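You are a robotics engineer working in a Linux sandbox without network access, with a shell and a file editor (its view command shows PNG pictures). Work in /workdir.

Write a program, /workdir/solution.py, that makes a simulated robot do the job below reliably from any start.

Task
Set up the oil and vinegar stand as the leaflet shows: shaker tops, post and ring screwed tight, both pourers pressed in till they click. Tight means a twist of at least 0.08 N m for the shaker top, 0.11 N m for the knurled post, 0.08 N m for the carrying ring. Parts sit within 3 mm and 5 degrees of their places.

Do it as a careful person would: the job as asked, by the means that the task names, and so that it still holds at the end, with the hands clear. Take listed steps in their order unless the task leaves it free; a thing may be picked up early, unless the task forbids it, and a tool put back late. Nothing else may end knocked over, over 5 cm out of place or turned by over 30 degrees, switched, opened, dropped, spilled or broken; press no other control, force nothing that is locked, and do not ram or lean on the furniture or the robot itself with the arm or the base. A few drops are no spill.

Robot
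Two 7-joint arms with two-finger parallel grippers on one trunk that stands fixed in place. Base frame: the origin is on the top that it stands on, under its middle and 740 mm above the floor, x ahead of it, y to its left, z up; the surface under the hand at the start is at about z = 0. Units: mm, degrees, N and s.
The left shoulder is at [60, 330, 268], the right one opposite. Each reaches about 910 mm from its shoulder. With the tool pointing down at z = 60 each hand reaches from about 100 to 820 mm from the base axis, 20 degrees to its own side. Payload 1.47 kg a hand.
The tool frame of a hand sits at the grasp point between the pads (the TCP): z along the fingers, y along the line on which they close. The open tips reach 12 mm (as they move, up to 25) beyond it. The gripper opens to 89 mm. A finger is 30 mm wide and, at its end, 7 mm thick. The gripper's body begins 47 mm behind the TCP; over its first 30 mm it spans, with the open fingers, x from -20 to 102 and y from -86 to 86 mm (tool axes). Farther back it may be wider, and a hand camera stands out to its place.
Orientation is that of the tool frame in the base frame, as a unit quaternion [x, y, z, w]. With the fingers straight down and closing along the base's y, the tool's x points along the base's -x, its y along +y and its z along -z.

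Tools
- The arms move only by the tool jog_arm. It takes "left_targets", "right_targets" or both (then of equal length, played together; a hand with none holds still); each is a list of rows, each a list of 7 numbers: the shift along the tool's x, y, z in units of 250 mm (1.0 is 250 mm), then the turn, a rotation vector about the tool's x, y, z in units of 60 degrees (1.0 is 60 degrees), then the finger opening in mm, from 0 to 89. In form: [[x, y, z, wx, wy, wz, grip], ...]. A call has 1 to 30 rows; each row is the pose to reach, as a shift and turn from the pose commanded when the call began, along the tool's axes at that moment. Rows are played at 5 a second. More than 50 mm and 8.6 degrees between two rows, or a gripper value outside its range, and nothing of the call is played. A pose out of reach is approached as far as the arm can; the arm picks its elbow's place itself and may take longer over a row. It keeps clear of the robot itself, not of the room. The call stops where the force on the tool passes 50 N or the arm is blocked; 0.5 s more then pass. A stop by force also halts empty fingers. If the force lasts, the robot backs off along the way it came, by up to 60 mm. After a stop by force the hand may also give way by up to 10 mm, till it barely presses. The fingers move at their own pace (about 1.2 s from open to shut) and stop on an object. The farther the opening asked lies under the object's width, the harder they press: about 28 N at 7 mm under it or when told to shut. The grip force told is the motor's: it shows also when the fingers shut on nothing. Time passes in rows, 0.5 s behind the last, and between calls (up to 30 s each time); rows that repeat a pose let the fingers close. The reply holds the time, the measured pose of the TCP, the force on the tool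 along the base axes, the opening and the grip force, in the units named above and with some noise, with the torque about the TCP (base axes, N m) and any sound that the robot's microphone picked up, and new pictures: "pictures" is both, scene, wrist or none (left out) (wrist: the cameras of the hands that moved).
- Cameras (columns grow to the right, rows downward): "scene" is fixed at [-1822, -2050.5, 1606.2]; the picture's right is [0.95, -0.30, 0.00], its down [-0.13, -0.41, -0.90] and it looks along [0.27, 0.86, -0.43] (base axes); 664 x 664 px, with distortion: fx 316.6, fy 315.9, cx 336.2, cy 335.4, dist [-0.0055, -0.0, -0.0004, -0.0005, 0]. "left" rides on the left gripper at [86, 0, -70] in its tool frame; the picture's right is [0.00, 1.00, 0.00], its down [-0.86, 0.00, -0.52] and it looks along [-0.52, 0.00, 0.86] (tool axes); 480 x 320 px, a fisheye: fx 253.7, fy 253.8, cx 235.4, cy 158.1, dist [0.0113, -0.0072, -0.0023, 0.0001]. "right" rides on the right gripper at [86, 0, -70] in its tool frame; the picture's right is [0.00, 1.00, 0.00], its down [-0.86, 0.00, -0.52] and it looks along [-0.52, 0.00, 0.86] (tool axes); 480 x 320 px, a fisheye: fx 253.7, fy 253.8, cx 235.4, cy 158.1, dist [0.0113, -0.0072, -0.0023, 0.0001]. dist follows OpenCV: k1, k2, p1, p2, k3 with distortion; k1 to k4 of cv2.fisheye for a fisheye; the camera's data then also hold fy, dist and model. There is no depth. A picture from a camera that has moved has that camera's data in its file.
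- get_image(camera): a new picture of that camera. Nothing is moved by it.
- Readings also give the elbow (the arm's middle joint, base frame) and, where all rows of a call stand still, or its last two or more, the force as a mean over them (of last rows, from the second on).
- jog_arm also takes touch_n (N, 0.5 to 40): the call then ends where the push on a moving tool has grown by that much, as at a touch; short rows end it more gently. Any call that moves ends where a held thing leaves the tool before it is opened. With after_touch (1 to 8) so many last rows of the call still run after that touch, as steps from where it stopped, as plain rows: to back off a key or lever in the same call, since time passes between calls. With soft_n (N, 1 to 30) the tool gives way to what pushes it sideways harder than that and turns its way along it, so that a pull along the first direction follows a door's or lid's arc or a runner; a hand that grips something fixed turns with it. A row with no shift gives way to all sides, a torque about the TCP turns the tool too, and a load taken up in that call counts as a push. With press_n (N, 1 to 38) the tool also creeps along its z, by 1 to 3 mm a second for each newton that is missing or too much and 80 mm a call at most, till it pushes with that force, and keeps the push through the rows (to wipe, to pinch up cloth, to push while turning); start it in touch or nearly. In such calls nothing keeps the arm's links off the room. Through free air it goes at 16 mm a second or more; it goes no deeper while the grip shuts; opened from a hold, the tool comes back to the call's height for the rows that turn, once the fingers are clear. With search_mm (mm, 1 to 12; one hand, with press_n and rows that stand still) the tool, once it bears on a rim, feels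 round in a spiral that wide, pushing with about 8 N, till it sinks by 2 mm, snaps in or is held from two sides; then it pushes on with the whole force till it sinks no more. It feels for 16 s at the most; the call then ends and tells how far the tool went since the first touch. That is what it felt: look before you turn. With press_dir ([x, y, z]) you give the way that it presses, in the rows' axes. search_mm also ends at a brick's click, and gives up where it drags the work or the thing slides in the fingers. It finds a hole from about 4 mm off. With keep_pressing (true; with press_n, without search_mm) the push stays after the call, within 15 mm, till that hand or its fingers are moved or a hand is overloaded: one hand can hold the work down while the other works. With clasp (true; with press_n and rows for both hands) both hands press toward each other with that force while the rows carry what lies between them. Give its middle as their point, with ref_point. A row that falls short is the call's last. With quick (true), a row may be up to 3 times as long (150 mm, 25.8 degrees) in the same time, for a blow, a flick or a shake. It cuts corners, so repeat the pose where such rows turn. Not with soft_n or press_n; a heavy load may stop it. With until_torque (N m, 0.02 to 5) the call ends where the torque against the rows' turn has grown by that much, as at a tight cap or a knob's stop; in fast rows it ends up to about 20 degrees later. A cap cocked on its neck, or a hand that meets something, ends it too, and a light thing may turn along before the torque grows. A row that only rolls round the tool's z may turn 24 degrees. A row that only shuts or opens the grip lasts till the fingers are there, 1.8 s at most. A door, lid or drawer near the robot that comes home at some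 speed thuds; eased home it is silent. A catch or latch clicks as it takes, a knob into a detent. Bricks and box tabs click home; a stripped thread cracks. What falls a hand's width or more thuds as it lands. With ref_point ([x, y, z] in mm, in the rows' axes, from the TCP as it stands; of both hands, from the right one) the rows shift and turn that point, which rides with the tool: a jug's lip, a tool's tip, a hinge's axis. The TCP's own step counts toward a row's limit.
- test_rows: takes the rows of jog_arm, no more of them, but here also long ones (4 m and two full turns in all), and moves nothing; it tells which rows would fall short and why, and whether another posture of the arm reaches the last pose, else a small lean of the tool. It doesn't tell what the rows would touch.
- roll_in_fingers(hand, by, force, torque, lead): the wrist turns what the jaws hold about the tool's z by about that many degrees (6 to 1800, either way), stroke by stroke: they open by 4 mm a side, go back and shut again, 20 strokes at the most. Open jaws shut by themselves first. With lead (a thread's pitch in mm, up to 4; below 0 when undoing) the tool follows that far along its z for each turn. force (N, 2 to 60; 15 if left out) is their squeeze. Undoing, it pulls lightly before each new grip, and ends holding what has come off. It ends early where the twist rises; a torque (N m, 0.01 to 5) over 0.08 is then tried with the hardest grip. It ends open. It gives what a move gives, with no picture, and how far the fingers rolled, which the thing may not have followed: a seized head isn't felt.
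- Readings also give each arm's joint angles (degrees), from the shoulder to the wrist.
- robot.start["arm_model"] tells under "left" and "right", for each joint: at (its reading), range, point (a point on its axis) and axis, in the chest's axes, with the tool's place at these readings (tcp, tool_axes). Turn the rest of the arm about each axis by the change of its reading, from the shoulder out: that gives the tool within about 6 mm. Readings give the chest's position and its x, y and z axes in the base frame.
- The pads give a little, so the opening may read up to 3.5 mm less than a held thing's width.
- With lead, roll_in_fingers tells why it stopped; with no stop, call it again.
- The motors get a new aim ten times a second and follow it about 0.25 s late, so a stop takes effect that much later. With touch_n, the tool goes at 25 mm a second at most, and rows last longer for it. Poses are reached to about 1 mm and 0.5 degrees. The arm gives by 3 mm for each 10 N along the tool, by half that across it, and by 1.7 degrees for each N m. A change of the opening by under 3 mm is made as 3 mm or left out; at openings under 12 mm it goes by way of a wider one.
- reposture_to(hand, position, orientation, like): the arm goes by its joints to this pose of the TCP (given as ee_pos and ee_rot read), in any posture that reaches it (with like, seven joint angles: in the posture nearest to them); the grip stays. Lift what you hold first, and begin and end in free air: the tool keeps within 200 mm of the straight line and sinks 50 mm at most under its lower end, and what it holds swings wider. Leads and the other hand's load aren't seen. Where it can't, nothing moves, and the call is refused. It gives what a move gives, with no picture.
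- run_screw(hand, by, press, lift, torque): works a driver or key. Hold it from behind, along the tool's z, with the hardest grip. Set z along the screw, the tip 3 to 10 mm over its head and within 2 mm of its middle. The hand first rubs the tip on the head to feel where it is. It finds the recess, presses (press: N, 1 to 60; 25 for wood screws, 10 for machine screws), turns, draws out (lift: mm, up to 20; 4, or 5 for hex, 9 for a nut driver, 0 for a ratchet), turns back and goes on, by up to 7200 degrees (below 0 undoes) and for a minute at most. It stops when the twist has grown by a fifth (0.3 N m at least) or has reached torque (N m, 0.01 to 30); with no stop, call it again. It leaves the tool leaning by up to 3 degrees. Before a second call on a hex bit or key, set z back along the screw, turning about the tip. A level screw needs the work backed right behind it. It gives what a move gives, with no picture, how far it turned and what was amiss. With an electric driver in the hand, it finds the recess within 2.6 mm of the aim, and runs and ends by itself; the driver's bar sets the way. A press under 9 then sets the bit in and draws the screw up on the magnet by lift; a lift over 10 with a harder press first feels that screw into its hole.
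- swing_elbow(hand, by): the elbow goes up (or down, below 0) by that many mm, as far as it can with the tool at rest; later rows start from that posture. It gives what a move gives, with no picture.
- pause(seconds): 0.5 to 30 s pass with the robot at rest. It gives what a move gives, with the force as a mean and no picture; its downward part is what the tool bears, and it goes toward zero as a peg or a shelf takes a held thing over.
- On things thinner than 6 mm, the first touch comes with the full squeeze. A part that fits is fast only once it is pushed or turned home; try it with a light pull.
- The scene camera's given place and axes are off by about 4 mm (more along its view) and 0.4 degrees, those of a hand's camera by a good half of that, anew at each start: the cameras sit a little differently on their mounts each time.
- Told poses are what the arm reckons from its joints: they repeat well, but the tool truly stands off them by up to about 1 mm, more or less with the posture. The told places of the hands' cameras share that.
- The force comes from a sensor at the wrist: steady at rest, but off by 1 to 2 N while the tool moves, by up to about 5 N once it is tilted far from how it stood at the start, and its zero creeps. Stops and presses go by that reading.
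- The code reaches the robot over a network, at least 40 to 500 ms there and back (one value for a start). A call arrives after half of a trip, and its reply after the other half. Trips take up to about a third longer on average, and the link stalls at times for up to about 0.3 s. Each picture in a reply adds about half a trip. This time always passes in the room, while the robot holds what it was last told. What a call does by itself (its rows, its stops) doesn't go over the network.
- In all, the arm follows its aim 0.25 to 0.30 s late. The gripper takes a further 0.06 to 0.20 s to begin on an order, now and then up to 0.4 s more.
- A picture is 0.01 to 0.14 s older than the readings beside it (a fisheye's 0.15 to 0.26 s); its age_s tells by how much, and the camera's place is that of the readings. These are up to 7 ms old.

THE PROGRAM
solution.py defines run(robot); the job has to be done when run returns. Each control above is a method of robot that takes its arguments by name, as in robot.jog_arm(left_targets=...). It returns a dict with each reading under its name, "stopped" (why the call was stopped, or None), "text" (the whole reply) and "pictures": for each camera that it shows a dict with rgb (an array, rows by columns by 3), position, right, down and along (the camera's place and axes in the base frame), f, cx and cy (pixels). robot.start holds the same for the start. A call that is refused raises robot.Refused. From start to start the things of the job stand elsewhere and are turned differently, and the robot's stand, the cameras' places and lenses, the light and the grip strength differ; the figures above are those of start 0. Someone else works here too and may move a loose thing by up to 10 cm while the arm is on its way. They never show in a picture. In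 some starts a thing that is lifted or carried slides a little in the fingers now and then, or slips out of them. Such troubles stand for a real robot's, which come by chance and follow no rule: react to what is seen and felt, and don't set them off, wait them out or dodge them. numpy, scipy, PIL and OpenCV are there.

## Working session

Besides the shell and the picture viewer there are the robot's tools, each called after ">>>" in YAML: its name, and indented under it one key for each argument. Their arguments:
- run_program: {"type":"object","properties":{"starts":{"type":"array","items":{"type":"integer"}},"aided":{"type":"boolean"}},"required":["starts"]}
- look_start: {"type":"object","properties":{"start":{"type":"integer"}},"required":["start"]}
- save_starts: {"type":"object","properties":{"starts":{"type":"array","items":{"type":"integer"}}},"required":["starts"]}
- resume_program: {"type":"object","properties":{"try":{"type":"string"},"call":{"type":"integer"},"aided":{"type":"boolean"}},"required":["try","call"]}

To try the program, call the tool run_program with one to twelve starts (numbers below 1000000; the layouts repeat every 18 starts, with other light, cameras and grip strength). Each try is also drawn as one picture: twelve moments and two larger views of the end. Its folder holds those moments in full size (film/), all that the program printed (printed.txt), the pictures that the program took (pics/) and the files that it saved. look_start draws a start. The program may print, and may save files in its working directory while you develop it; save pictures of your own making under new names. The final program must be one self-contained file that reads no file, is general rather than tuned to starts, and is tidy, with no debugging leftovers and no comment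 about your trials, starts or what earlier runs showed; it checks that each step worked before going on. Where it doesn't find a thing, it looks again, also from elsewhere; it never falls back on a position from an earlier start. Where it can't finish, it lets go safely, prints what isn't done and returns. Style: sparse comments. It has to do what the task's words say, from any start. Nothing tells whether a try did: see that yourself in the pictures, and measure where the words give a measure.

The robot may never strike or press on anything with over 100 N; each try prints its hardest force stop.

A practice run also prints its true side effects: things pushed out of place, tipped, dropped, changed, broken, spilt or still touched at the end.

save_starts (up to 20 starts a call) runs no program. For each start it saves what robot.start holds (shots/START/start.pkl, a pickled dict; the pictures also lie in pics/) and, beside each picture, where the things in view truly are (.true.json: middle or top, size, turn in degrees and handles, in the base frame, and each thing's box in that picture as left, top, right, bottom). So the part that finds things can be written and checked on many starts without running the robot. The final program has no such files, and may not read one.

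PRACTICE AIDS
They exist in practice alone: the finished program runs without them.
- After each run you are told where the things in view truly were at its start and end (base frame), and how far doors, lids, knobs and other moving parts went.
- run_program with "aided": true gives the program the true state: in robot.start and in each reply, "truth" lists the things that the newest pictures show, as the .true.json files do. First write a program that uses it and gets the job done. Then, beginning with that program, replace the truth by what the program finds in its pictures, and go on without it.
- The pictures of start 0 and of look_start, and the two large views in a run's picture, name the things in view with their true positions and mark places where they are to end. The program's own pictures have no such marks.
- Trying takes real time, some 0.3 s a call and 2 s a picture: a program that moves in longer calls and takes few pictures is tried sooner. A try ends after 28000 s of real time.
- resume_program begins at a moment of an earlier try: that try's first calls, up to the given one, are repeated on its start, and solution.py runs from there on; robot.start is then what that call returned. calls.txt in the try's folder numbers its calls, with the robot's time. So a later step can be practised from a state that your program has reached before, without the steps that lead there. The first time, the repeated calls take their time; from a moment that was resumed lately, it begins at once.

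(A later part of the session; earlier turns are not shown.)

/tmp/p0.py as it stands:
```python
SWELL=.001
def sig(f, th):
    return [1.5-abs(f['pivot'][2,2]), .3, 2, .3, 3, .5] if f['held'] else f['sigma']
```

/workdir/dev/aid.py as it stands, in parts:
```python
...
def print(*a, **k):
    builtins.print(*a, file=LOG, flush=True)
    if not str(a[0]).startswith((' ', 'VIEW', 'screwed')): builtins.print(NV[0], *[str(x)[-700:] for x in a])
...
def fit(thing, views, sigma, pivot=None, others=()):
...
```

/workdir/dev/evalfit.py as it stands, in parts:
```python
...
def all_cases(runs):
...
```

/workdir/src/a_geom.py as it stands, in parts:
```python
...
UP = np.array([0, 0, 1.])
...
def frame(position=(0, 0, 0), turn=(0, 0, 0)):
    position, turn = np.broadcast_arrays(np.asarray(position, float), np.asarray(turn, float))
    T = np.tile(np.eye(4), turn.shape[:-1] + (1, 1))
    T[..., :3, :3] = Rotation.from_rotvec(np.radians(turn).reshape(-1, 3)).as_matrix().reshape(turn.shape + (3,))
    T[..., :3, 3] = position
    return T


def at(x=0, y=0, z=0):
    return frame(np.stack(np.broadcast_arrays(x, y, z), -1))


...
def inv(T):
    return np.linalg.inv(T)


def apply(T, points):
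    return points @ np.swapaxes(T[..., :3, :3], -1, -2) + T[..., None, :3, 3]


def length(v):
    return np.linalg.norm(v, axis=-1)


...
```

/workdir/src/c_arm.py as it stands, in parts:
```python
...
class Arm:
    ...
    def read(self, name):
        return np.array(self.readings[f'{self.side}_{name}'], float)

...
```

```bash
cd /workdir; export OMP_NUM_THREADS=1; cat > dev/slide.py <<'E'
exec(open('/workdir/dev/evalfit.py').read().split("if __name__")[0])
def base(th, v, piv, oth, sigma, starts, wide, bar=.68, gain=.04):
    p0 = th.pose; best = fit(th, [v], sigma, piv, oth); pose = th.pose; first = best + gain
    if best > bar: return best
    for m in starts:
        th.pose = m @ p0; u = fit(th, [v], wide, m @ piv, oth)
        if u > max(best, first): best, pose = u, th.pose
    th.pose = pose; return best
def sg(piv): return [1.6 - abs(piv[2, 2]), .3, 2, .3, 3, .5]
def grid(piv, xs, zs):
    side = np.cross(piv[:3, 1], UP); return [at(*(x * side - z * UP)) for x in xs for z in zs]
M = dict(old=lambda th, v, piv, oth: base(th, v, piv, oth, sg(piv), [at()], np.multiply(sg(piv), 3), .62, .1),
         w1=lambda th, v, piv, oth: base(th, v, piv, oth, sg(piv), grid(piv, [0], [5]), [6, .3, 6, .3, 6, .5]),
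         g6=lambda th, v, piv, oth: base(th, v, piv, oth, sg(piv), grid(piv, [-8, 0, 8], [3, 11]), [3, .3, 3, .3, 5, .5]),
         g6w=lambda th, v, piv, oth: base(th, v, piv, oth, sg(piv), grid(piv, [-8, 0, 8], [3, 11]), [5, .3, 5, .3, 6, .5], .72))
if os.environ.get('PATCH'): exec(open(os.environ['PATCH']).read())
rng = np.random.default_rng(0); S = collections.defaultdict(list)
for d, f, v, th, oth, t in all_cases(sys.argv[1:]):
    if not f['held'] or not any(k in th.name for k in os.environ.get('ONLY', '').split(',')): continue
    piv = f['pivot']; p0 = th.pose; real = length(th.middle - t['centre']) > 4
    if real:
        for k, m in M.items():
            th.pose = p0; u = m(th, v, piv, oth); print(d, f['view'], th.name, k, '%.2f %.1f' % (u, length(th.middle - t['centre'])))
        continue
    fit(th, [v], sg(piv), piv, oth); true = th.pose
    for big in (0, 1, 1):
        D = at(z=big * rng.uniform(2, 14)) @ piv @ frame([big * rng.uniform(-10, 10) * abs(piv[2, 2]), 0, big * rng.uniform(-10, 10) * abs(piv[2, 0])], [0, big * rng.uniform(-7, 7), 0]) @ inv(piv)
        row = []
        for k, m in M.items():
            th.pose = D @ p0; u = m(th, v, at(*apply(D, piv[None, :3, 3])[0] - piv[:3, 3]) @ piv, oth); row.append([length((th.pose - true)[:2, 3]), u])
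        S[th.name.split()[-1], big].append(row)
for k in sorted(S):
    a = np.array(S[k]); print(k, len(a), ' | '.join(f'{n} ok {np.mean(a[:, i, 0] < 1.5):.2f} <4 {np.mean(a[:, i, 0] < 4):.2f} ubad {a[a[:, i, 0] > 4, i, 1].max(initial=0):.2f}' for i, n in enumerate(M)))
E
(ONLY=post,top,ring python dev/slide.py 033 > /tmp/r1.txt & echo "SWELL=.001" > /tmp/p0.py; PATCH=/tmp/p0.py ONLY=post,top,ring python dev/slide.py 033 > /tmp/r2.txt; wait); cat /tmp/r1.txt /tmp/r2.txt
```

```text
033_start11 20 shaker top old 0.71 0.3
033_start11 20 shaker top w1 0.70 0.3
033_start11 20 shaker top g6 0.71 0.3
033_start11 20 shaker top g6w 0.70 0.3
033_start11 25 knurled post old 0.53 13.9
033_start11 25 knurled post w1 0.79 3.2
033_start11 25 knurled post g6 0.77 2.2
033_start11 25 knurled post g6w 0.83 1.4
033_start11 26 knurled post old 0.51 13.0
033_start11 26 knurled post w1 0.76 1.5
033_start11 26 knurled post g6 0.76 0.8
033_start11 26 knurled post g6w 0.77 1.2
('post', 0) 6 old ok 1.00 <4 1.00 ubad 0.00 | w1 ok 1.00 <4 1.00 ubad 0.00 | g6 ok 0.83 <4 1.00 ubad 0.00 | g6w ok 1.00 <4 1.00 ubad 0.00
('post', 1) 12 old ok 0.42 <4 0.67 ubad 0.45 | w1 ok 0.67 <4 0.92 ubad 0.33 | g6 ok 0.92 <4 1.00 ubad 0.00 | g6w ok 0.83 <4 1.00 ubad 0.00
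('ring', 0) 6 old ok 1.00 <4 1.00 ubad 0.00 | w1 ok 1.00 <4 1.00 ubad 0.00 | g6 ok 1.00 <4 1.00 ubad 0.00 | g6w ok 1.00 <4 1.00 ubad 0.00
('ring', 1) 12 old ok 0.92 <4 1.00 ubad 0.00 | w1 ok 0.83 <4 1.00 ubad 0.00 | g6 ok 1.00 <4 1.00 ubad 0.00 | g6w ok 1.00 <4 1.00 ubad 0.00
('top', 0) 11 old ok 1.00 <4 1.00 ubad 0.00 | w1 ok 0.91 <4 1.00 ubad 0.00 | g6 ok 0.91 <4 1.00 ubad 0.00 | g6w ok 0.91 <4 1.00 ubad 0.00
('top', 1) 22 old ok 0.14 <4 0.50 ubad 0.74 | w1 ok 0.36 <4 0.73 ubad 0.52 | g6 ok 0.45 <4 1.00 ubad 0.00 | g6w ok 0.59 <4 1.00 ubad 0.00
033_start11 20 shaker top old 0.71 0.3
033_start11 20 shaker top w1 0.72 0.3
033_start11 20 shaker top g6 0.69 0.3
033_start11 20 shaker top g6w 0.71 0.3
033_start11 25 knurled post old 0.52 13.6
033_start11 25 knurled post w1 0.84 1.7
033_start11 25 knurled post g6 0.81 2.0
033_start11 25 knurled post g6w 0.83 0.5
033_start11 26 knurled post old 0.51 13.1
033_start11 26 knurled post w1 0.78 1.3
033_start11 26 knurled post g6 0.80 1.1
033_start11 26 knurled post g6w 0.82 2.1
('post', 0) 6 old ok 1.00 <4 1.00 ubad 0.00 | w1 ok 1.00 <4 1.00 ubad 0.00 | g6 ok 1.00 <4 1.00 ubad 0.00 | g6w ok 1.00 <4 1.00 ubad 0.00
('post', 1) 12 old ok 0.33 <4 0.67 ubad 0.46 | w1 ok 0.75 <4 0.92 ubad 0.33 | g6 ok 0.83 <4 1.00 ubad 0.00 | g6w ok 0.75 <4 1.00 ubad 0.00
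('ring', 0) 6 old ok 1.00 <4 1.00 ubad 0.00 | w1 ok 1.00 <4 1.00 ubad 0.00 | g6 ok 1.00 <4 1.00 ubad 0.00 | g6w ok 1.00 <4 1.00 ubad 0.00
('ring', 1) 12 old ok 0.92 <4 1.00 ubad 0.00 | w1 ok 1.00 <4 1.00 ubad 0.00 | g6 ok 0.92 <4 1.00 ubad 0.00 | g6w ok 1.00 <4 1.00 ubad 0.00
('top', 0) 11 old ok 0.91 <4 1.00 ubad 0.00 | w1 ok 1.00 <4 1.00 ubad 0.00 | g6 ok 0.91 <4 1.00 ubad 0.00 | g6w ok 0.82 <4 1.00 ubad 0.00
('top', 1) 22 old ok 0.14 <4 0.59 ubad 0.67 | w1 ok 0.36 <4 0.64 ubad 0.53 | g6 ok 0.59 <4 1.00 ubad 0.00 | g6w ok 0.55 <4 1.00 ubad 0.00
```

```bash
cd /workdir && wc -l src/*.py && cat dev/build.sh && cat /tmp/sub.py && cat src/h_sight.py
```

```text
   81 src/a_geom.py
  221 src/b_shapes.py
  181 src/c_arm.py
  158 src/d_view.py
   98 src/e_parts.py
  226 src/f_cell.py
  114 src/g_find.py
  218 src/h_sight.py
  314 src/j_job.py
 1611 total
#!/bin/bash
cd /workdir; cat src/*.py > solution.py; for f in "$@"; do cat dev/$f.py >> solution.py; done; python -m py_compile solution.py && wc -l solution.py
def sub(f, a, b, n=1):
    f = '/workdir/' + f
    s = open(f).read(); assert s.count(a) >= 1, (f, a); assert n == 0 or s.count(a) == 1, ('many', f, a); open(f, 'w').write(s.replace(a, b))
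# ---------------------------------------------------------------- looking

SPOTS = np.mgrid[-60:900:40, -700:720:40, 0:1].reshape(3, -1).T
SEEN, MEMORY = .42, 20


def quality(view, points, things):
    """How well the view shows the points, from 0 to 1."""
    uv, ways = view.project(points), points - view.eye
    hidden = view.sample(view.covered(things).astype(np.float32), uv.reshape(-1, len(SPOTS), 2)).reshape(uv.shape[:-1])
    return view.inside(uv, 15) * (1 - hidden) * np.clip((720 - length(ways)) / 300, .03, 1)


def around(centre, spread):
    weights = np.exp(-(length(SPOTS - centre * [1, 1, 0]) / spread) ** 2 / 2) + 1e-9
    return weights / weights.sum()


ANYWHERE = around(np.array([350, 0, 0]), 330)


class Sight:
    """Takes pictures and keeps the poses of the cell's things up to date."""

    def __init__(self, cell):
        self.cell = cell
        self.told = {arm: inv(arm.pose) @ told_pose(cell.readings['pictures'][arm.side]) for arm in cell.arms}
        self.mounts, self.finger_views, self.last = {}, {arm: [] for arm in cell.arms}, {}
        self.evidence, self.prior, self.seen = [], ANYWHERE, np.zeros(len(SPOTS))
        for arm in cell.arms:
            self.take_in(arm, cell.readings['pictures'][arm.side])

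    def calibrate(self, arm, picture):
        """Finds where the camera truly sits from the outline of the open fingers."""
        views, fingers = self.finger_views[arm], Thing('fingers', FINGER_ENDS, at())
        views.append(View(picture, self.told[arm]))
        fit(fingers, views, [2, 2, 3.5, .2, .2, .2], self.told[arm])
        self.mounts[arm] = inv(fingers.pose) @ self.told[arm]

    def take_in(self, arm, picture):
        if arm not in self.mounts or arm.width > OPEN - 1 and len(self.finger_views[arm]) < 5:
            self.calibrate(arm, picture)
        blockers = [Thing('hand', hand_solids(arm.width), arm.pose), self.cell.trunk]
        for each in self.cell.arms:
            centres, radii = each.balls(each.joints[None], each.width)
            solids = [drum(r, z - r, z + r, WHITE, x, y) for (x, y, z), r in zip(centres[0], radii)]
            blockers.append(Thing('arm', solids[:12] if each is arm else solids, at()))
        self.last[arm] = View(picture, arm.pose @ self.mounts[arm], blockers)
        return self.last[arm]

    def look(self, arm):
        """Takes a picture, and gives up the loose things that it shows to be gone."""
        arm.call('pause', seconds=.5)
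        view = self.take_in(arm, arm.robot.get_image(camera=arm.side)['pictures'][arm.side])
        view.evidence = Evidence(view, self.cell.found())
        for thing in view.evidence.doubtful:
            if thing.host is None and thing.pose is not None and length(thing.middle - view.eye) < 450:
                if self.refit(thing, view, [3, 3, 0, 0, 0, 3]) < SEEN - .1:
                    self.lose(thing)
        return view

    def lose(self, thing):
        self.prior = around(thing.middle, 80) + .2 * around(thing.middle, 250) + .05 * ANYWHERE
        self.evidence, self.seen, thing.last_seen = [], 0 * self.seen, thing.middle
        thing.host = thing.local = None
        return Trouble(f'the {thing.name} is not where it was')

    def refit(self, thing, view, sigma, pivot=None, wide=3):
        """Corrects the pose of the thing, with all that it carries. Returns how well it showed, NaN if out of sight."""
        whole, others = self.cell.assembly(thing)
        before = thing.pose
        best, pose = -1, before
        for scale in {1, wide}:
            whole.pose = before
            support = fit(whole, [view], np.multiply(sigma, scale), pivot, others)
            if not support < best + .1:
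                best, pose = support, whole.pose
            if not best < .62:
                break
        thing.pose = pose if best > SEEN else before
        return best

    def verify(self, thing, pose, evidence, lean):
        """A pose near to this one and how well the thing's edges show there; 0 unless its marks show bare table."""
        whole, others = self.cell.assembly(thing)
        whole.pose, turn = pose, 300 / length(whole.high - whole.low)
        views = [each.view for each in evidence[-5:]]
        support = fit(whole, views, [3, 3, 3 * lean, turn * lean, turn * lean, turn], others=others)
        good = support > thing.sharpness and sum(each.bare_share(whole) > .6 for each in self.evidence[-10:]) < len(evidence)
        for mark in apply(whole.pose, whole.shell[whole.hull[:, 8] == TABLE]):
            if good and max(np.mean(each.lookup(each.view.project(mark), TABLE) > .2) for each in self.evidence) < .4:
                self.attend(thing, whole.pose, mark[0])
                good = False
        pose, thing.local = whole.pose, None
        return support if good else 0, pose

    def adopt(self, thing, options):
        support, pose = max(options, key=lambda option: option[0], default=(0, None))
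        if support:
            thing.local = pose
            for each in self.evidence:
                each.explain(thing)
        return support > 0

    def attend(self, thing, pose, place):
        """Keeps a pose in mind for the next picture, and draws that toward the place."""
        thing.hunches = [pose, *thing.hunches[:2]]
        self.prior = np.maximum(self.prior, .2 * around(place, 50))

    def detect(self, thing, source, lean):
        """Sets the thing's pose if two pictures agree on it. A place that only one shows is marked for another look."""
        whole, ground = self.cell.assembly(thing)[0], self.cell.ground(thing)

        def possible(points):
            sunk = np.mean((ground.depth(points) > 2) & (points[..., 2] > 0), -1)
            return self.cell.on_table(points, front=thing.front).all(-1) & (sunk < .3) & (points[..., 2].min(-1) < 45)

        poses, thing.hunches, options = thing.hunches, [], []
        for rest in thing.rests if thing.handled or len(self.evidence) == MEMORY else thing.rests[:1]:
            poses = [*candidates(whole, source, self.evidence[-10:], rest, possible, ground if lean else None), *poses]
        for pose in poses:
            scores = np.array([each.likeness(whole, pose[None])[0] for each in self.evidence])
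            if (scores > .35).sum() > 1:
                options.append(self.verify(thing, pose, [self.evidence[i] for i in np.nonzero(scores > .25)[0]], lean))
            elif scores.max() > .45:
                self.attend(thing, pose, pose[:3, 3])
        return self.adopt(thing, options)

    def recall(self, part):
        """Tries a part that was last seen at its seat on that seat, where its material may not stand out."""
        if part.base.pose is None or part.last_seen is None:
            return False
        seat = part.base.pose @ part.seat @ at(z=part.travel / 2)
        near = [each for each in self.evidence if length(each.view.eye - seat[:3, 3]) < 450
                and each.view.inside(each.view.project(seat[:3, 3]), 20)]
        if len(near) < 2 or length((part.last_seen - seat[:3, 3])[:2]) > 25:
            return False
        return self.adopt(part, [self.verify(part, seat @ rot_z(spin), near, True) for spin in part.guises])

    def turn_over(self, top, view):
        """Turns a shaker top over if the picture shows it so. Seen from its open end, the outline suits both ways."""
        options = []
        for pose in top.pose, top.pose @ top.rests[-1]:
            top.pose, open_end_shows = pose, (view.eye - top.middle) @ pose[:3, 2] < 0
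            options.append((self.refit(top, view, [4, 4, 0, 0, 0, 6]) + .08 * open_end_shows, top.pose))
        over = options[1][0] > max(options[0][0], SEEN)
        top.pose = options[int(over)][1]
        return over

    def best_view(self):
        """The arm and joint angles that show the most of what is needed for the least travel."""
        cell, n, options = self.cell, 400, []
        need = self.prior * .3 ** self.seen * np.where(cell.on_table(SPOTS, 30), 1, .02 if cell.table is not None else .2)
        loaded = [arm for arm in cell.arms if arm.load]
        for arm in loaded or cell.arms:
            if cell.table is None:
                places = RNG.uniform([270, -130, 350], [400, 130, 420], (n, 3))
            else:
                places = SPOTS[RNG.choice(len(need), n, p=need / need.sum())] + RNG.normal([0, 0, 290], [130, 130, 60], (n, 3))
            turns = at(*-arm.pose[:3, 3]) @ arm.pose if loaded else pointing_down(0, RNG.uniform(-25, 10, n))
            poses = frame(places) @ rot_z(RNG.uniform(0, 360, n)) @ turns
            q, ok = arm.solve(poses)
            ok[ok] = cell.gaps(arm, q[ok], OPEN, arm.load_balls(), cell.other(arm).parked) > 30
            ok &= ~arm.shuns(q)
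            q, poses, view = q[ok], poses[ok] @ self.mounts[arm], copy(self.last[arm])
            if not len(q):
                continue
            seen = quality(view, apply(view.pose @ inv(poses), SPOTS), view.blockers[:1])
            effort = 200 + np.abs(q - arm.joints).max(1) + np.abs(cell.other(arm).joints - cell.other(arm).parked).max()
            for i in np.argsort(-seen @ need / effort)[:12]:
                view.pose = poses[i]
                options.append((seen[i] * (quality(view, SPOTS, [cell.trunk, *cell.found()]) > 0) @ need / effort[i], arm, q[i]))
        if not options:
            raise Trouble('no place to look from')
        return max(options, key=lambda option: option[0])[1:]

    def look_round(self):
        arm, joints = self.best_view()
        if arm.load is None and arm.grip < OPEN:
            arm.set_grip(OPEN)
        self.cell.take_turn(arm, joints)
        return self.look(arm)

    def study(self, view):
        cell = self.cell
        self.evidence = [*self.evidence[1 - MEMORY:], view.evidence]
        self.seen += quality(view, SPOTS, [*view.blockers, *cell.found()])
        awaited = set()
        for thing in cell.things:
            # A part is not looked for while a larger one of its material is missing, whose foot might pass for it.
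            if thing.local is not None or len(self.evidence) < 2 or awaited & set(thing.skin_kinds):
                continue
            leans = (False, True)[:1 + (isinstance(thing, Part) and len(self.evidence) > (3 if thing.handled else 15))]
            tasks = [(source, lean) for lean in leans for source in self.evidence[::-1] if (thing, lean) not in source.searched]
            for source, lean in tasks:
                source.searched.add((thing, lean))
            if not (thing.handled and self.recall(thing)):
                any(self.detect(thing, *task) for task in tasks)
            if cell.table is None:
                if thing.local is None:
                    return
                cell.set_table(thing.pose)
            if thing.local is None and isinstance(thing, Part):
                awaited |= set(thing.skin_kinds)

    def search(self):
        """Looks from place to place till all things are found."""
        cell = self.cell
        for _ in range(20):
            missing = [thing for thing in cell.things if thing.local is None]
            cell.floor = max([0] + [min(cell.assembly(thing)[0].high[2], 265) for thing in missing])
            if not missing:
                return
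            self.study(self.look_round())
        self.seen /= 2
        raise Trouble('not found: ' + ', '.join(thing.name for thing in missing))
```

```bash
cd /workdir && cat src/j_job.py
```

```text
# ---------------------------------------------------------------- the job

TIGHT = .2
# Places to try round a seat: along the camera's line of sight, where the picture tells least, and across it.
DABS = sorted(((u, v, 0) for u in np.arange(-4.5, 5, 1.5) for v in np.arange(-3, 4, 1.5) if u * u + 2 * v * v < 21),
              key=lambda dab: dab[0] ** 2 + 2 * dab[1] ** 2)


class Job:
    def __init__(self, robot):
        self.cell = Cell(robot)
        self.sight = Sight(self.cell)
        plinth = self.plinth = Thing('plinth', PLINTH)
        shakers = [Shaker('salt shaker', plinth, at(*SQUARE_SEATS[0], 20)),
                   Shaker('pepper shaker', plinth, at(*SQUARE_SEATS[1], 20), BLACK)]
        bottles = [Bottle('oil bottle', plinth, at(*ROUND_SEATS[0], 20), GREEN),
                   Bottle('vinegar bottle', plinth, at(*ROUND_SEATS[1], 20), RED)]
        post = Post('knurled post', plinth, at(*STUD, 20))
        self.parts = [*shakers, *(Top('shaker top', shaker, at(z=48)) for shaker in shakers),
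                      post, Ring('carrying ring', post, at(z=130)),
                      *bottles, *(Pourer('pourer', bottle, at(z=100)) for bottle in bottles)]
        self.cell.things = [plinth, Leaflet('leaflet', Leaflet.solids), Thing('block', BLOCK),
                            *sorted(self.parts, key=lambda part: -np.prod(part.high - part.low))]
        self.stops = None

    def seats(self, part):
        pose = part.base.pose @ part.seat @ at(z=part.travel)
        pose[:3, :3] = self.plinth.pose[:3, :3]
        return pose @ rot_z(part.spins)

    def is_seated(self, part):
        off, slack = inv(self.seats(part)[0]) @ part.pose, 2 if part.home or part.turned > 200 else 1
        return (length(off[:2, 3]) < 2.8 * slack and -part.travel - 6 < off[2, 3] < 2.8 * slack
                and angle_between(off[:3, 2], UP) < 4 * slack)

    def check_stand(self, view):
        plinth = self.plinth
        if plinth.pose is None:
            raise Trouble('the stand was moved')
        plinth.pose = at(z=-plinth.pose[2, 3]) @ plinth.pose
        if self.sight.refit(plinth, view, [3, 3, .3, 0, 0, 2]) < SEEN:
            raise self.sight.lose(plinth)

    def pick(self, part, plan):
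        cell, sight, arm, hold = self.cell, self.sight, plan.arm, plan.hold
        held, before = inv(part.pose) @ plan.pose, part.middle
        arm.set_grip(plan.opening)
        cell.take_turn(arm, plan.joints)
        view = sight.look(arm)
        if len(cell.found()) < len(cell.things):
            return
        for thing in cell.things:
            if thing is not part and thing.host is None and thing.distance(before) < 80:
                sight.refit(thing, view, [2, 2, 0, 0, 0, 2])
        if isinstance(part, Top) and (part.handled or part.pose[2, 2] < .9) and sight.turn_over(part, view):
            return
        spin = 0 if abs(part.pose[2, 2]) > .9 and not isinstance(part, Shaker) else 6
        if not sight.refit(part, view, [4, 4, 0, 0, 0, spin]) > SEEN:
            raise sight.lose(part)
        pose = part.pose @ held
        if length(part.middle - before) > 12 or np.isinf(cell.rate(arm, pose[None], pose[None] @ at(z=-HOVER), plan.opening)[1][0]):
            return
        part.handled = True
        arm.straight(pose @ at(z=-HOVER + 15))
        if arm.straight(pose, step=5, touch_n=7)['stopped']:
            raise sight.lose(part)
        arm.set_grip(0)
        if abs(arm.width - hold.width) > 3.5:
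            raise sight.lose(part)
        arm.load, arm.hold, arm.held_width, arm.grasp = part, hold, arm.width, inv(held)
        part.host, part.local, part.turned, part.home = arm, inv(held), 0, False
        arm.follow(at(z=np.array([.5, 1, 2, 3, 5, 10, RISE])) @ arm.aim)

    def bring_over(self, arm, seats):
        """Brings the part in the hand over one of the seats. Returns that seat's number and a picture from there."""
        part = arm.load
        plan = self.cell.plan_place(arm, part, seats, inv(part.local), arm.hold)
        if np.isinf(plan.cost):
            self.stops = self.cell.resting_places(part)
            raise Trouble(f'the {part.name} cannot be put down with this grasp')
        chosen = length((seats - plan.pose @ part.local).reshape(-1, 16)).argmin()
        self.cell.take_turn(arm, plan.joints)
        view = self.sight.look(arm)
        slip = [1.6 - abs(arm.pose[2, 2]), .3, 2, .3, 3, .5]
        self.sight.refit(part, view, slip, arm.pose @ at(z=tip_reach(arm.width) - arm.hold.depth))
        return chosen, view

    def lower(self, arm, seat, entry):
        """Lowers the part till it touches, slowly from the height entry above the seat on.
        Returns how high it stands then, if it has not slid down in the fingers."""
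        target = seat @ inv(arm.load.local)
        if length((arm.aim - target)[:2, 3]) > .1:
            arm.straight(at(z=entry + 12) @ target, step=10)
        if not arm.straight(at(z=entry + 5) @ target, step=4, touch_n=7)['stopped']:
            lag = (arm.aim - arm.pose)[:3, 3] * [1, 1, 0]
            if not arm.straight(at(*lag - 8 * UP) @ target, step=1.5, touch_n=5)['stopped']:
                raise Trouble(f'the {arm.load.name} met no seat')
        return (arm.pose @ arm.grasp - seat)[2, 3]

    def dab_in(self, arm, seat, eye):
        """Dabs the part down round its seat till it sinks clearly lower than the rim."""
        overlap, heights, toward = arm.load.overlap, [], (seat[:3, 3] - eye)
        spots = at(*(rot_z(np.degrees(np.arctan2(toward[1], toward[0])))[:3, :3] @ np.transpose(DABS))) @ seat
        for spot in spots:
            heights.append(self.lower(arm, spot, overlap))
            entered = min(heights) < max(overlap, *heights) - .45 * overlap
            if entered and heights[-1] < min(heights) + 1:
                return
            arm.straight(at(z=overlap + 3) @ arm.aim, step=10)
            if entered and self.lower(arm, spots[np.argmin(heights)], overlap) < min(heights) + 1:
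                return
            if entered:
                break
        raise Trouble(f'the {arm.load.name} does not go in')

    def let_go(self, arm, host, pose):
        part, arm.load = arm.load, None
        part.host = host
        part.pose = pose
        arm.set_grip(arm.held_width + 10)
        arm.straight(arm.aim @ at(z=-HOVER))

    def put(self, arm):
        part, base = arm.load, arm.load.base
        chosen, view = self.bring_over(arm, self.seats(part))
        self.check_stand(view)
        if base is not self.plinth and not self.sight.refit(base, view, [.7, .7, 0, 0, 0, 1.5], wide=1) > SEEN:
            raise Trouble(f'the {base.name} is not seen in its place')
        seat = self.seats(part)[chosen]
        self.dab_in(arm, seat, view.eye)
        if (part.pose - seat)[2, 3] > 2.3:
            arm.jog(arm.aim[None], hold=4, press_n=9, press_dir=(-arm.aim[2, :3]).tolist())
        self.let_go(arm, base, seat)
        self.check_seated(arm, part)

    def check_seated(self, arm, part):
        view, meant = self.sight.look(arm), part.local
        self.check_stand(view)
        if self.sight.refit(part, view, [.7, .7, 2, 1, 1, 2], part.pose, wide=1) < SEEN or not self.is_seated(part):
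            raise self.sight.lose(part)
        part.local = meant

    def reach_down(self, part, opening):
        """Brings a hand just above the seated part. Returns the arm, the grip pose, its roll and all the free rolls."""
        hold, ring = part.finish, isinstance(part, Ring)
        from_above = hold.spot @ pointing_down(0) @ at(z=hold.depth - tip_reach(hold.width))
        arm, rolls, joints = self.cell.plan_strokes(part.pose @ from_above, opening)
        first = np.argmax(rolls % 180 == 0) if ring else 0 if part.turns else len(rolls) // 2
        arm.set_grip(opening)
        self.cell.take_turn(arm, joints[first])
        view, place = self.sight.look(arm), part.local[:3, 3]
        self.check_stand(view)
        if self.sight.refit(part, view, [1.2, 1.2, 0, 0, 0, 3 * ring], wide=1) < SEEN:
            raise self.sight.lose(part)
        grip = part.pose @ from_above
        part.local[:3, 3] = place
        arm.straight(grip @ rot_z(rolls[first]) @ at(z=-45))
        if arm.straight(grip @ rot_z(rolls[first]), step=5, touch_n=7)['stopped']:
            raise Trouble(f'the hand met something at the {part.name}')
        return arm, grip, rolls[first], rolls

    def press(self, part):
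        """Presses on the collar with the finger tips, astride the spout, till it clicks."""
        arm = self.reach_down(part, part.finish.width)[0]
        start, zero, arm.heard = arm.aim, arm.read('wrist_force'), ''
        for depth in np.arange(4, 40, 1.5):
            arm.straight(start @ at(z=depth))
            force = arm.read('wrist_force') - zero
            if 'snap' in arm.heard or force[2] > 41:
                break
            start = at(*.15 * force[:2]) @ start
        if 'snap' in arm.heard:
            part.local, part.home = part.local @ at(z=-part.travel), True
        arm.straight(start @ at(z=-HOVER), step=10)
        self.check_seated(arm, part)
        if not part.home:
            raise Trouble('the pourer does not click')

    def screw(self, part):
        ring, width, total = isinstance(part, Ring), part.finish.width, 360 * part.turns
        opening, before = 56 if ring else width + 12, part.turned
        arm, grip, roll, rolls = self.reach_down(part, opening)
        if ring and not part.turned:
            roll = self.square_up(arm, part, roll, rolls)
        while True:
            zero, idle = arm.read('wrist_force'), arm.read('wrist_torque')[2]
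            arm.set_grip(0)
            if abs(arm.width - width) > 3.5:
                raise self.sight.lose(part)
            grip = at(*.1 * (arm.read('wrist_force') - zero)[:2]) @ grip
            span = rolls[-1] - roll
            fast = np.clip(total - 60 - part.turned, 0, span)
            angles = np.r_[np.linspace(0, fast, int(fast / 22) + 2), np.linspace(fast, span, int((span - fast) / 4) + 2)]
            angles = np.unique(angles)[1:]
            sunk = (np.minimum(part.turned + angles, total) - min(part.turned, total)) * part.travel / total
            reply = arm.follow(grip @ rot_z(roll + angles) @ at(z=sunk), until_torque=TIGHT)
            tight = reply['stopped'] or arm.read('wrist_torque')[2] - idle > .8 * TIGHT
            done = (turn_of(inv(grip @ rot_z(roll)) @ arm.pose)[2] + 10) % 360 - 10
            sunk = np.interp(done, angles, sunk)
            part.turned += done
            part.local = part.local @ rot_z(-done) @ at(z=-sunk)
            grip = grip @ at(z=sunk)
            arm.set_grip(opening)
            if tight or part.turned > total + 400:
                break
            end, roll = roll + done, (rolls[0] + (roll + done - rolls[0]) % 180 if ring else rolls[0])
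            arm.follow(grip @ rot_z(np.linspace(end, roll, int((end - roll) / 22) + 2)[1:]))
        # A stop that comes too soon counts only if a new grip meets it again.
        part.home = bool(tight) and (part.turned > total - 100 or before > max(total / 2, part.turned - 30))
        arm.straight(arm.aim @ at(z=-HOVER))
        if not tight:
            raise self.sight.lose(part)
        self.check_seated(arm, part)
        if not part.home:
            raise Trouble(f'the {part.name} is not yet tight')

    def square_up(self, arm, ring, roll, rolls):
        """The ring ends as it stood when the thread took it, so it is eased up and set in line with the stand."""
        skew = (turn_of(inv(self.plinth.pose) @ ring.pose)[2] + 90) % 180 - 92
        turn = min((a for a in (skew, skew - 180, skew + 180) if rolls[0] <= roll + a < rolls[-1]), key=abs, default=0)
        arm.set_grip(0)
        arm.straight(arm.aim @ at(z=-2.5), step=.35)
        arm.straight(arm.aim @ rot_z(turn))
        arm.straight(arm.aim @ at(z=2.9), step=1)
        ring.local = ring.local @ rot_z(-turn)
        return roll + turn

    def set_down(self, arm):
        stop = self.stops[self.bring_over(arm, self.stops)[0]]
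        self.lower(arm, stop, 0)
        self.let_go(arm, None, stop)

    def advance(self, part):
        """Does the next thing that the part needs."""
        cell = self.cell
        self.sight.search()
        if isinstance(part.host, Arm):
            self.put(part.host) if self.stops is None else self.set_down(part.host)
        elif part.host is None and self.is_seated(part):
            part.ride_on(part.base)
            part.local[:3] = (part.seat @ at(z=part.travel * (not part.turned)) @ rot_z(turn_of(part.local)[2]))[:3]
        elif part.host is None:
            seats = self.seats(part)
            plan, self.stops = cell.plan_pick(part, seats, part.holds[:1]), None
            if not plan:
                plan, self.stops = cell.plan_detour(part, seats)
            if not plan:
                self.sight.lose(part)
                raise Trouble(f'no way to take hold of the {part.name}')
            self.pick(part, plan)
        elif not part.done:
            self.screw(part) if part.turns else self.press(part)

    def inspect(self):
        """Looks over the finished stand; a part that two pictures miss is given up. Tells whether all is there."""
        sight, missed = self.sight, self.parts
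        sight.prior, sight.seen = around(self.plinth.middle, 40), 0 * sight.seen
        for _ in range(2):
            view = sight.look_round()
            self.check_stand(view)
            missed = [part for part in missed if sight.refit(part, view, [.3, .3, .3, 0, 0, 0], wide=1) < SEEN - .1]
            if not missed:
                return True
        raise sight.lose(missed[0])

    def back_off(self, arm):
        arm.call('pause', seconds=1)
        if arm.lost_load():
            self.sight.lose(arm.load)
            arm.load = None
        if arm.load is None and arm.read('finger_force') > 5:
            arm.set_grip(arm.width + 12)
        if self.cell.gaps(arm, arm.joints[None], arm.width, arm.load_balls())[0] < 15 or arm.pose[2, 3] < 150:
            arm.straight(at(z=RISE) @ arm.aim if arm.load else arm.aim @ at(z=-40))

    def fold_arms(self):
        for arm in self.cell.arms:
            arm.straight(at(z=max(0, 340 - arm.aim[2, 3])) @ arm.aim, step=40)
        self.cell.floor = 265
        for arm in self.cell.arms:
            self.cell.travel(arm, FOLDED)
            self.sight.study(self.sight.look(arm))

    def attempt(self, action, *arguments):
        try:
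            return action(*arguments)
        except Trouble as trouble:
            print(trouble)
            self.cell.doubt += 2
            for arm in self.cell.arms if action != self.back_off else ():
                self.attempt(self.back_off, arm)

    def run(self):
        cell, tries = self.cell, Counter()
        self.attempt(self.fold_arms)
        while True:
            part = next((part for part in [arm.load for arm in cell.arms] + self.parts if part and not part.done), None)
            cell.doubt *= part in tries
            tries[part] += 1
            if tries[part] > (24 if part else 3) or not part and self.attempt(self.inspect):
                break
            if part:
                self.attempt(self.advance, part)
        for arm in cell.arms:
            if arm.load:
                self.stops = cell.resting_places(arm.load)
                any(self.attempt(self.set_down, arm) for _ in range(4) if arm.load)
            self.attempt(cell.travel, arm, arm.parked)
        undone = [part.name for part in self.parts if not part.done]
        print('Not done: ' + ', '.join(undone) if undone else 'The stand is set up.')


def run(robot):
    Job(robot).run()
```

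```bash
cd /workdir && cat src/e_parts.py src/d_view.py
```

```text
# ---------------------------------------------------------------- the things of the job

# A part is gripped at spot, where it is width wide, with the finger tips depth beyond that point.
# Pitch 0 is a hand that comes down the spot's z axis; one that comes from the side sits higher by shift.
Hold = namedtuple('Hold', 'spot width depth shift pitches')
FROM_ABOVE = (0, 15, -15, 30, -30, 45, 60, 75, 90, 105)
ANY_WAY = (0, 30, -30, 45, -45, 60, -60, 75, -75, 90, -90, 105, -105, 120, -120, 135, -135, 150, -150, 180)


class Part(Thing):
    """A part with z along its axis and a seat on its base. The first hold serves to fit it, the others only to move
    it, and finish to drive it home. It enters its seat by overlap and then goes home by travel.
    Its guises are the turns about its axis in which it looks different."""
    rolls = spins = np.arange(0, 360, 15)
    turns = travel = turned = 0
    spills, home, finish, guises = False, False, None, [0]

    def __init__(self, name, base, seat, colour=WHITE):
        super().__init__(name, [[*solid[:8], colour if colour == BLACK else solid[8] or colour] for solid in self.solids])
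        self.base, self.seat = base, seat

    @property
    def done(self):
        return self.host is self.base and (self.home or not self.finish)


class Shaker(Part):
    solids = [square(17.05, .9, 45.9), drum(12.2, 45.9, 57), drum(9.6, 56, 57, HOLE)]
    holds = [Hold(at(z=37), 34, 9, 0, FROM_ABOVE), Hold(at(z=25), 34, 9, 0, ANY_WAY)]
    rolls = spins = np.arange(0, 360, 90)
    rests = [at(), at(z=17) @ rot_y(90)]
    overlap, spills, sharpness = 16, True, .5


class Top(Part):
    solids = [drum(15.9, -.3, 14.4), drum(12, 14.4, 17, UNSEEN), drum(13.8, -.3, .7, HOLE)]
    holds = [Hold(at(z=9), 32.8, 5, 14, FROM_ABOVE), Hold(at(z=8), 32.8, 6, 0, ANY_WAY)]
    rests = [at(), at(z=16.5) @ rot_y(90), at(z=17) @ rot_y(180)]
    overlap, turns, travel, sheen, finish = 5, 1.5, 3.5, 5, holds[0]

    def spread_skin(self, shares):
        ring = round_about(16, 6.28)
        return np.vstack([r * ring + z * UP for r, z in ((10, 1), (15, 6), (15, 10), (10, 16))]), np.full(64, WHITE)


class Post(Part):
    solids = [drum(9.7, 0, 14.8, BRASS), drum(5.8, 14.8, 106, BRASS), drum(9.8, 106, 128.6, BRASS),
              drum(3.2, 128.6, 139.5, BRASS)]
    holds = [Hold(at(z=118), 20, 9, 0, FROM_ABOVE), *(Hold(at(z=z), 12, 7, 0, ANY_WAY) for z in (75, 45))]
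    rests = [at(z=5), at(z=9) @ rot_y(89.4)]
    overlap, turns, travel, sharpness, finish = 7.5, 3, 4, .58, holds[0]


class Ring(Part):
    solids, hoop = [drum(8.7, 0, 13.5, BRASS), drum(5, 13.5, 18, UNSEEN)], (16.8, 3.15, 36)
    holds = [Hold(at(z=36), 40.7, 6, -5, (98, 90, 82, 105)), Hold(at(z=7), 17.6, 7, 0, ANY_WAY),
             Hold(frame([0, 0, 28], [-8, 0, 0]) @ rot_y(90), 57, 6, 0, (90, -90))]
    rolls, guises = np.array([90, 270]), range(0, 180, 15)
    rests = [at(z=10.6) @ rot_y(98) @ rot_z(90)]
    overlap, turns, travel, sharpness, finish = 6, 3, 4, .52, Hold(at(z=36), 6.5, 4, 0, ())


class Bottle(Part):
    solids = [*cones([(22.45, 0), (22.35, 70), (20.8, 81), (16.1, 89), (10.7, 95), (10.8, 116)]), drum(8.6, 115, 116, HOLE)]
    holds = [Hold(at(z=106), 22, 8, 6, FROM_ABOVE), Hold(at(z=55), 45.5, 12, 0, ANY_WAY)]
    rests = [at(), at(z=23) @ rot_y(90)]
    overlap, spills, sharpness = 20, True, .4


class Pourer(Part):
    solids = [*cones([(5.9, 0), (8.1, 17.4)], WOOD), drum(10.9, 17.4, 28.5), *cones([(3.8, 28.5), (1.7, 62)])]
    holds = [Hold(at(z=23), 21.6, 8, 11, (90, 82, 98, 75, 105)), Hold(at(z=23), 21.6, 8, 0, ANY_WAY),
             Hold(at(z=31) @ rot_y(90), 62, 8, 0, (0, 180))]
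    rests = [at(z=11) @ rot_y(90)]
    overlap, travel, sharpness = 15, 1, .67
    finish = Hold(at(z=28.5), 13, -4, 0, ())


class Leaflet(Thing):
    """A folded sheet that stands like a tent behind the stand; z runs up its front."""
    solids = [slab(-210, 210, 0, 1, 0, 305), slab(-209, 209, 2, 100, 0, 290, UNSEEN), slab(-220, 220, 0, 1, -13, -12, TABLE),
              *(slab(x, x + 1, 0, 1, 5, 45, TABLE) for x in (-221, 220))]
    rests = [frame([0, -95, 0], [-29.5, 0, 0])]
    sharpness, front = .72, 110


SQUARE_SEATS = [(-45.5, -36.2), (45.5, -36.2)]
ROUND_SEATS = [(-58.2, 30), (58.2, 30)]
STUD = (0, 12)
PLINTH = [slab(-100, 100, -70, 70, 17.8, 18.8), slab(-99, 99, -69, 69, 0, 17, UNSEEN),
          drum(3.5, 19, 31.5, BRASS, *STUD),
          *(square(20.2, 19, 36.2, BRASS, *xy) for xy in SQUARE_SEATS),
          *(drum(26.5, 19, 40.2, BRASS, *xy) for xy in ROUND_SEATS)]
BLOCK = [slab(-100, 100, -28, 28, 0, 20, WOOD)]
MAST = [drum(52, 0, 45), drum(38, 45, 92), slab(-105, 72, -25, 25, 90, 110),
        *(slab(-60 - z / 4, 42 - z / 4.5, -20, 20, z, z + 130) for z in range(110, 900, 130))]


# ---------------------------------------------------------------- pictures

SWELL = .3


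def told_pose(picture):
    pose = at(*picture['position'])
    pose[:3, :3] = Rotation.from_matrix(np.transpose([picture[k] for k in ('right', 'down', 'along')])).as_matrix()
    return pose


class View:
    """One fisheye picture, with the camera's pose and the things that stood in its way."""

    def __init__(self, picture, pose, blockers=()):
        self.pose, self.blockers = pose, blockers
        self.focal, self.centre = np.array([picture['f'], picture['fy']]), np.array([picture['cx'], picture['cy']])
        self.lens = np.r_[picture['dist'][::-1], 1]
        self.image = 130 * np.log(cv2.GaussianBlur(np.asarray(picture['rgb'], np.float32), (0, 0), .6) + 30)

    @property
    def eye(self):
        return self.pose[:3, 3]

    def project(self, points):
        p = (points - self.eye) @ self.pose[:3, :3]
        r = np.hypot(p[..., 0], p[..., 1]) + 1e-9
        angle = np.arctan2(r, p[..., 2])
        bent = angle * np.polyval(self.lens, np.minimum(angle, 1.2) ** 2)
        return p[..., :2] * (bent / r)[..., None] * self.focal + self.centre

    def pixels(self):
        return np.dstack(np.indices(self.image.shape[:2])[::-1])

    def rays(self):
        p = (self.pixels() - self.centre) / self.focal
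        angle = bent = length(p)[..., None] + 1e-9
        for _ in range(3):
            angle = bent / np.polyval(self.lens, angle ** 2)
        return np.dstack([p * np.sin(angle) / bent, np.cos(angle)]) @ self.pose[:3, :3].T

    def inside(self, uv, border=3):
        size = np.array(self.image.shape[1::-1]) - 1
        return ((uv > border) & (uv < size - border)).all(-1) & (length((uv - self.centre) / self.focal) < 1.04)

    def sample(self, image, uv):
        uv = uv.astype(np.float32)
        return cv2.remap(image, uv[..., 0], uv[..., 1], cv2.INTER_LINEAR, borderMode=cv2.BORDER_REPLICATE)

    def silhouette(self, pose, shells):
        mask = np.zeros(self.image.shape[:2], np.uint8)
        for points in apply(pose, shells):
            points = points[angle_between(points - self.eye, self.pose[:3, 2]) < 85]
            if len(points) > 2:
                cv2.fillConvexPoly(mask, cv2.convexHull(np.rint(self.project(points)).astype(np.int32)), 1)
        return mask

    def covered(self, things, grow=2, kind=None):
        """The pixels that the things, or their solids of one kind, cover."""
        mask = np.zeros(self.image.shape[:2], np.uint8)
        for thing in things:
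            mask |= self.silhouette(thing.pose, thing.shell if kind is None else thing.shell[thing.hull[:, 8] == kind])
        return cv2.dilate(mask, np.ones((2 * grow + 1,) * 2, np.uint8)) > 0

    def visible_edges(self, thing, others):
        spacing = max(1.5, length(thing.middle - self.eye) / 80)
        edges = thing.edges(apply(inv(thing.pose), self.eye[None])[0], spacing)
        world = apply(thing.pose, edges[:, :3])
        keep = self.inside(self.project(world))
        for blocker in [thing, *self.blockers, *others]:
            keep[keep] = ~blocker.hides(world[keep], self.eye)
        edges = edges[keep]
        uv, normals = self.outline(thing.pose, edges)
        for kind in np.unique(edges[:, 9]):
            body = self.silhouette(thing.pose, thing.shell[:len(thing.solids)][thing.solids[:, 8] == kind])
            edges[(edges[:, 9] == kind) & (self.sample(body, (uv + 2 * normals)[None])[0] > 0), 9] = INNER
        return edges

    def outline(self, pose, edges):
        """Where the edge points fall, and their outward normals."""
        points, tangents, outward = np.hsplit(edges[:, :9], 3)
        uv, ahead, out = self.project(apply(pose, np.stack([points, points + .2 * tangents, points + .2 * outward])))
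        normals = unit(ahead - uv) @ [[0, 1], [-1, 0]]
        return uv, normals * np.sign(np.sum(normals * (out - uv), 1, keepdims=True))

    def across_edges(self, pose, edges, reach):
        """The edge points' places and normals, and the contrast at half-pixel steps along these."""
        (uv, normals), tints = self.outline(pose, edges), TINTS[edges[:, 9].astype(int)]
        offsets = np.arange(-reach - .5, reach + .75, .5)
        colours = self.sample(self.image, uv[:, None] + offsets[:, None] * normals[:, None])
        if reach < 5:  # on the log scale a blurred edge would shift toward its dark side
            colours = np.exp(colours / 130)
            colours *= 130 / colours.mean(1, keepdims=True)
        drop = colours[:, :-2] - colours[:, 2:]
        plain = np.where(tints.any(1), .3, 1)[:, None] * length(drop)
        return uv, normals, np.maximum(np.sum(drop * tints[:, None], -1), plain)


def nearest_edge(contrast):
    """Offset in pixels and contrast of the best peak near the middle of each row."""
    n, size = contrast.shape
    offsets = (np.arange(size) - size // 2) / 2
    peak = np.zeros((n, size))
    middle = contrast[:, 1:-1]
    peak[:, 1:-1] = middle * ((middle >= contrast[:, :-2]) & (middle > contrast[:, 2:]))
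    best = np.clip(np.argmax(np.sqrt(peak) * np.exp(-offsets ** 2 / 4), 1), 1, size - 2)
    a, b, c = (contrast[np.arange(n), best + k] for k in (-1, 0, 1))
    return offsets[best] + np.clip((c - a) / (4 * (2 * b - a - c) + 1e-6), -.3, .3), peak[np.arange(n), best]


def fit(thing, views, sigma, pivot=None, others=()):
    """Moves the thing, by shifts and turns of about sigma in the pivot's axes, till its edges meet the pictures'.
    Returns the share of its visible edges that found one, or NaN if it is out of sight."""
    pivot = at(*thing.middle) if pivot is None else pivot
    start, sigma, move = inv(pivot) @ thing.pose, np.array(sigma, float), np.zeros(6)

    def posed(moves):
        return pivot @ frame(moves[..., :3] * sigma[:3], moves[..., 3:] * sigma[3:]) @ start

    def measure(reach):
        slopes, contrasts = [], []
        for view, edges in seen:
            uv, normals, contrast = view.across_edges(thing.pose, edges, reach)
            shifted = view.project(apply(posed(move + .01 * np.eye(6)), edges[:, :3]))
            slopes.append(np.sum((shifted - uv) * normals, -1).T / .01)
            contrasts.append(contrast)
        return np.vstack(slopes), np.vstack(contrasts)

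    for spread in (1.1, .3):
        seen = [(view, edges) for view in views if len(edges := view.visible_edges(thing, others))]
        if sum(len(edges) for _, edges in seen) < 12:
            return np.nan
        slopes, contrast = measure(40)
        some = RNG.permutation(len(slopes))[:350]
        slopes, contrast = slopes[some] * spread, contrast[some] / (contrast[some] + 20)
        scale, best = np.sqrt(np.mean(np.sum(slopes ** 2, 1))), np.zeros((1, 6))
        for share in (1, .35, .12):
            blur = np.clip(.5 * share * scale, 1, 5)
            score = cv2.GaussianBlur(contrast, (0, 1), blur) - .7 * cv2.GaussianBlur(contrast, (0, 1), 3 * blur + 4)
            trials = np.vstack([best, best[RNG.integers(len(best), size=1200)] + share * RNG.normal(size=(1200, 6))])
            columns = np.clip(np.rint(2 * trials @ slopes.T + 80).astype(int), 0, 160)
            merit = score[np.arange(len(slopes)), columns].mean(1) - .001 * np.sum((move + spread * trials) ** 2, 1)
            best = trials[np.argsort(-merit)[:10]]
        move = move + spread * best[0]
        thing.pose = posed(move)
    for _ in range(4):
        slopes, contrast = measure(3)
        offset, strength = nearest_edge(contrast)
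        weight = strength / (strength + 15) / (1 + (offset / .6) ** 2) ** 2
        weighted = slopes.T * weight
        # A shift of all edges outward or inward may be blur, so it tells little of the distance.
        weighted -= np.outer(weighted.sum(1), weight) / (weight.sum() + SWELL ** -2)
        move = move + np.linalg.solve(weighted @ slopes + np.eye(6), weighted @ offset - move)
        thing.pose = posed(move)
    inner = np.vstack([edges for _, edges in seen])[:, 9] == INNER
    return np.average((np.abs(offset) < 1) & (strength > 7), weights=np.where(inner, .3, 1))
```

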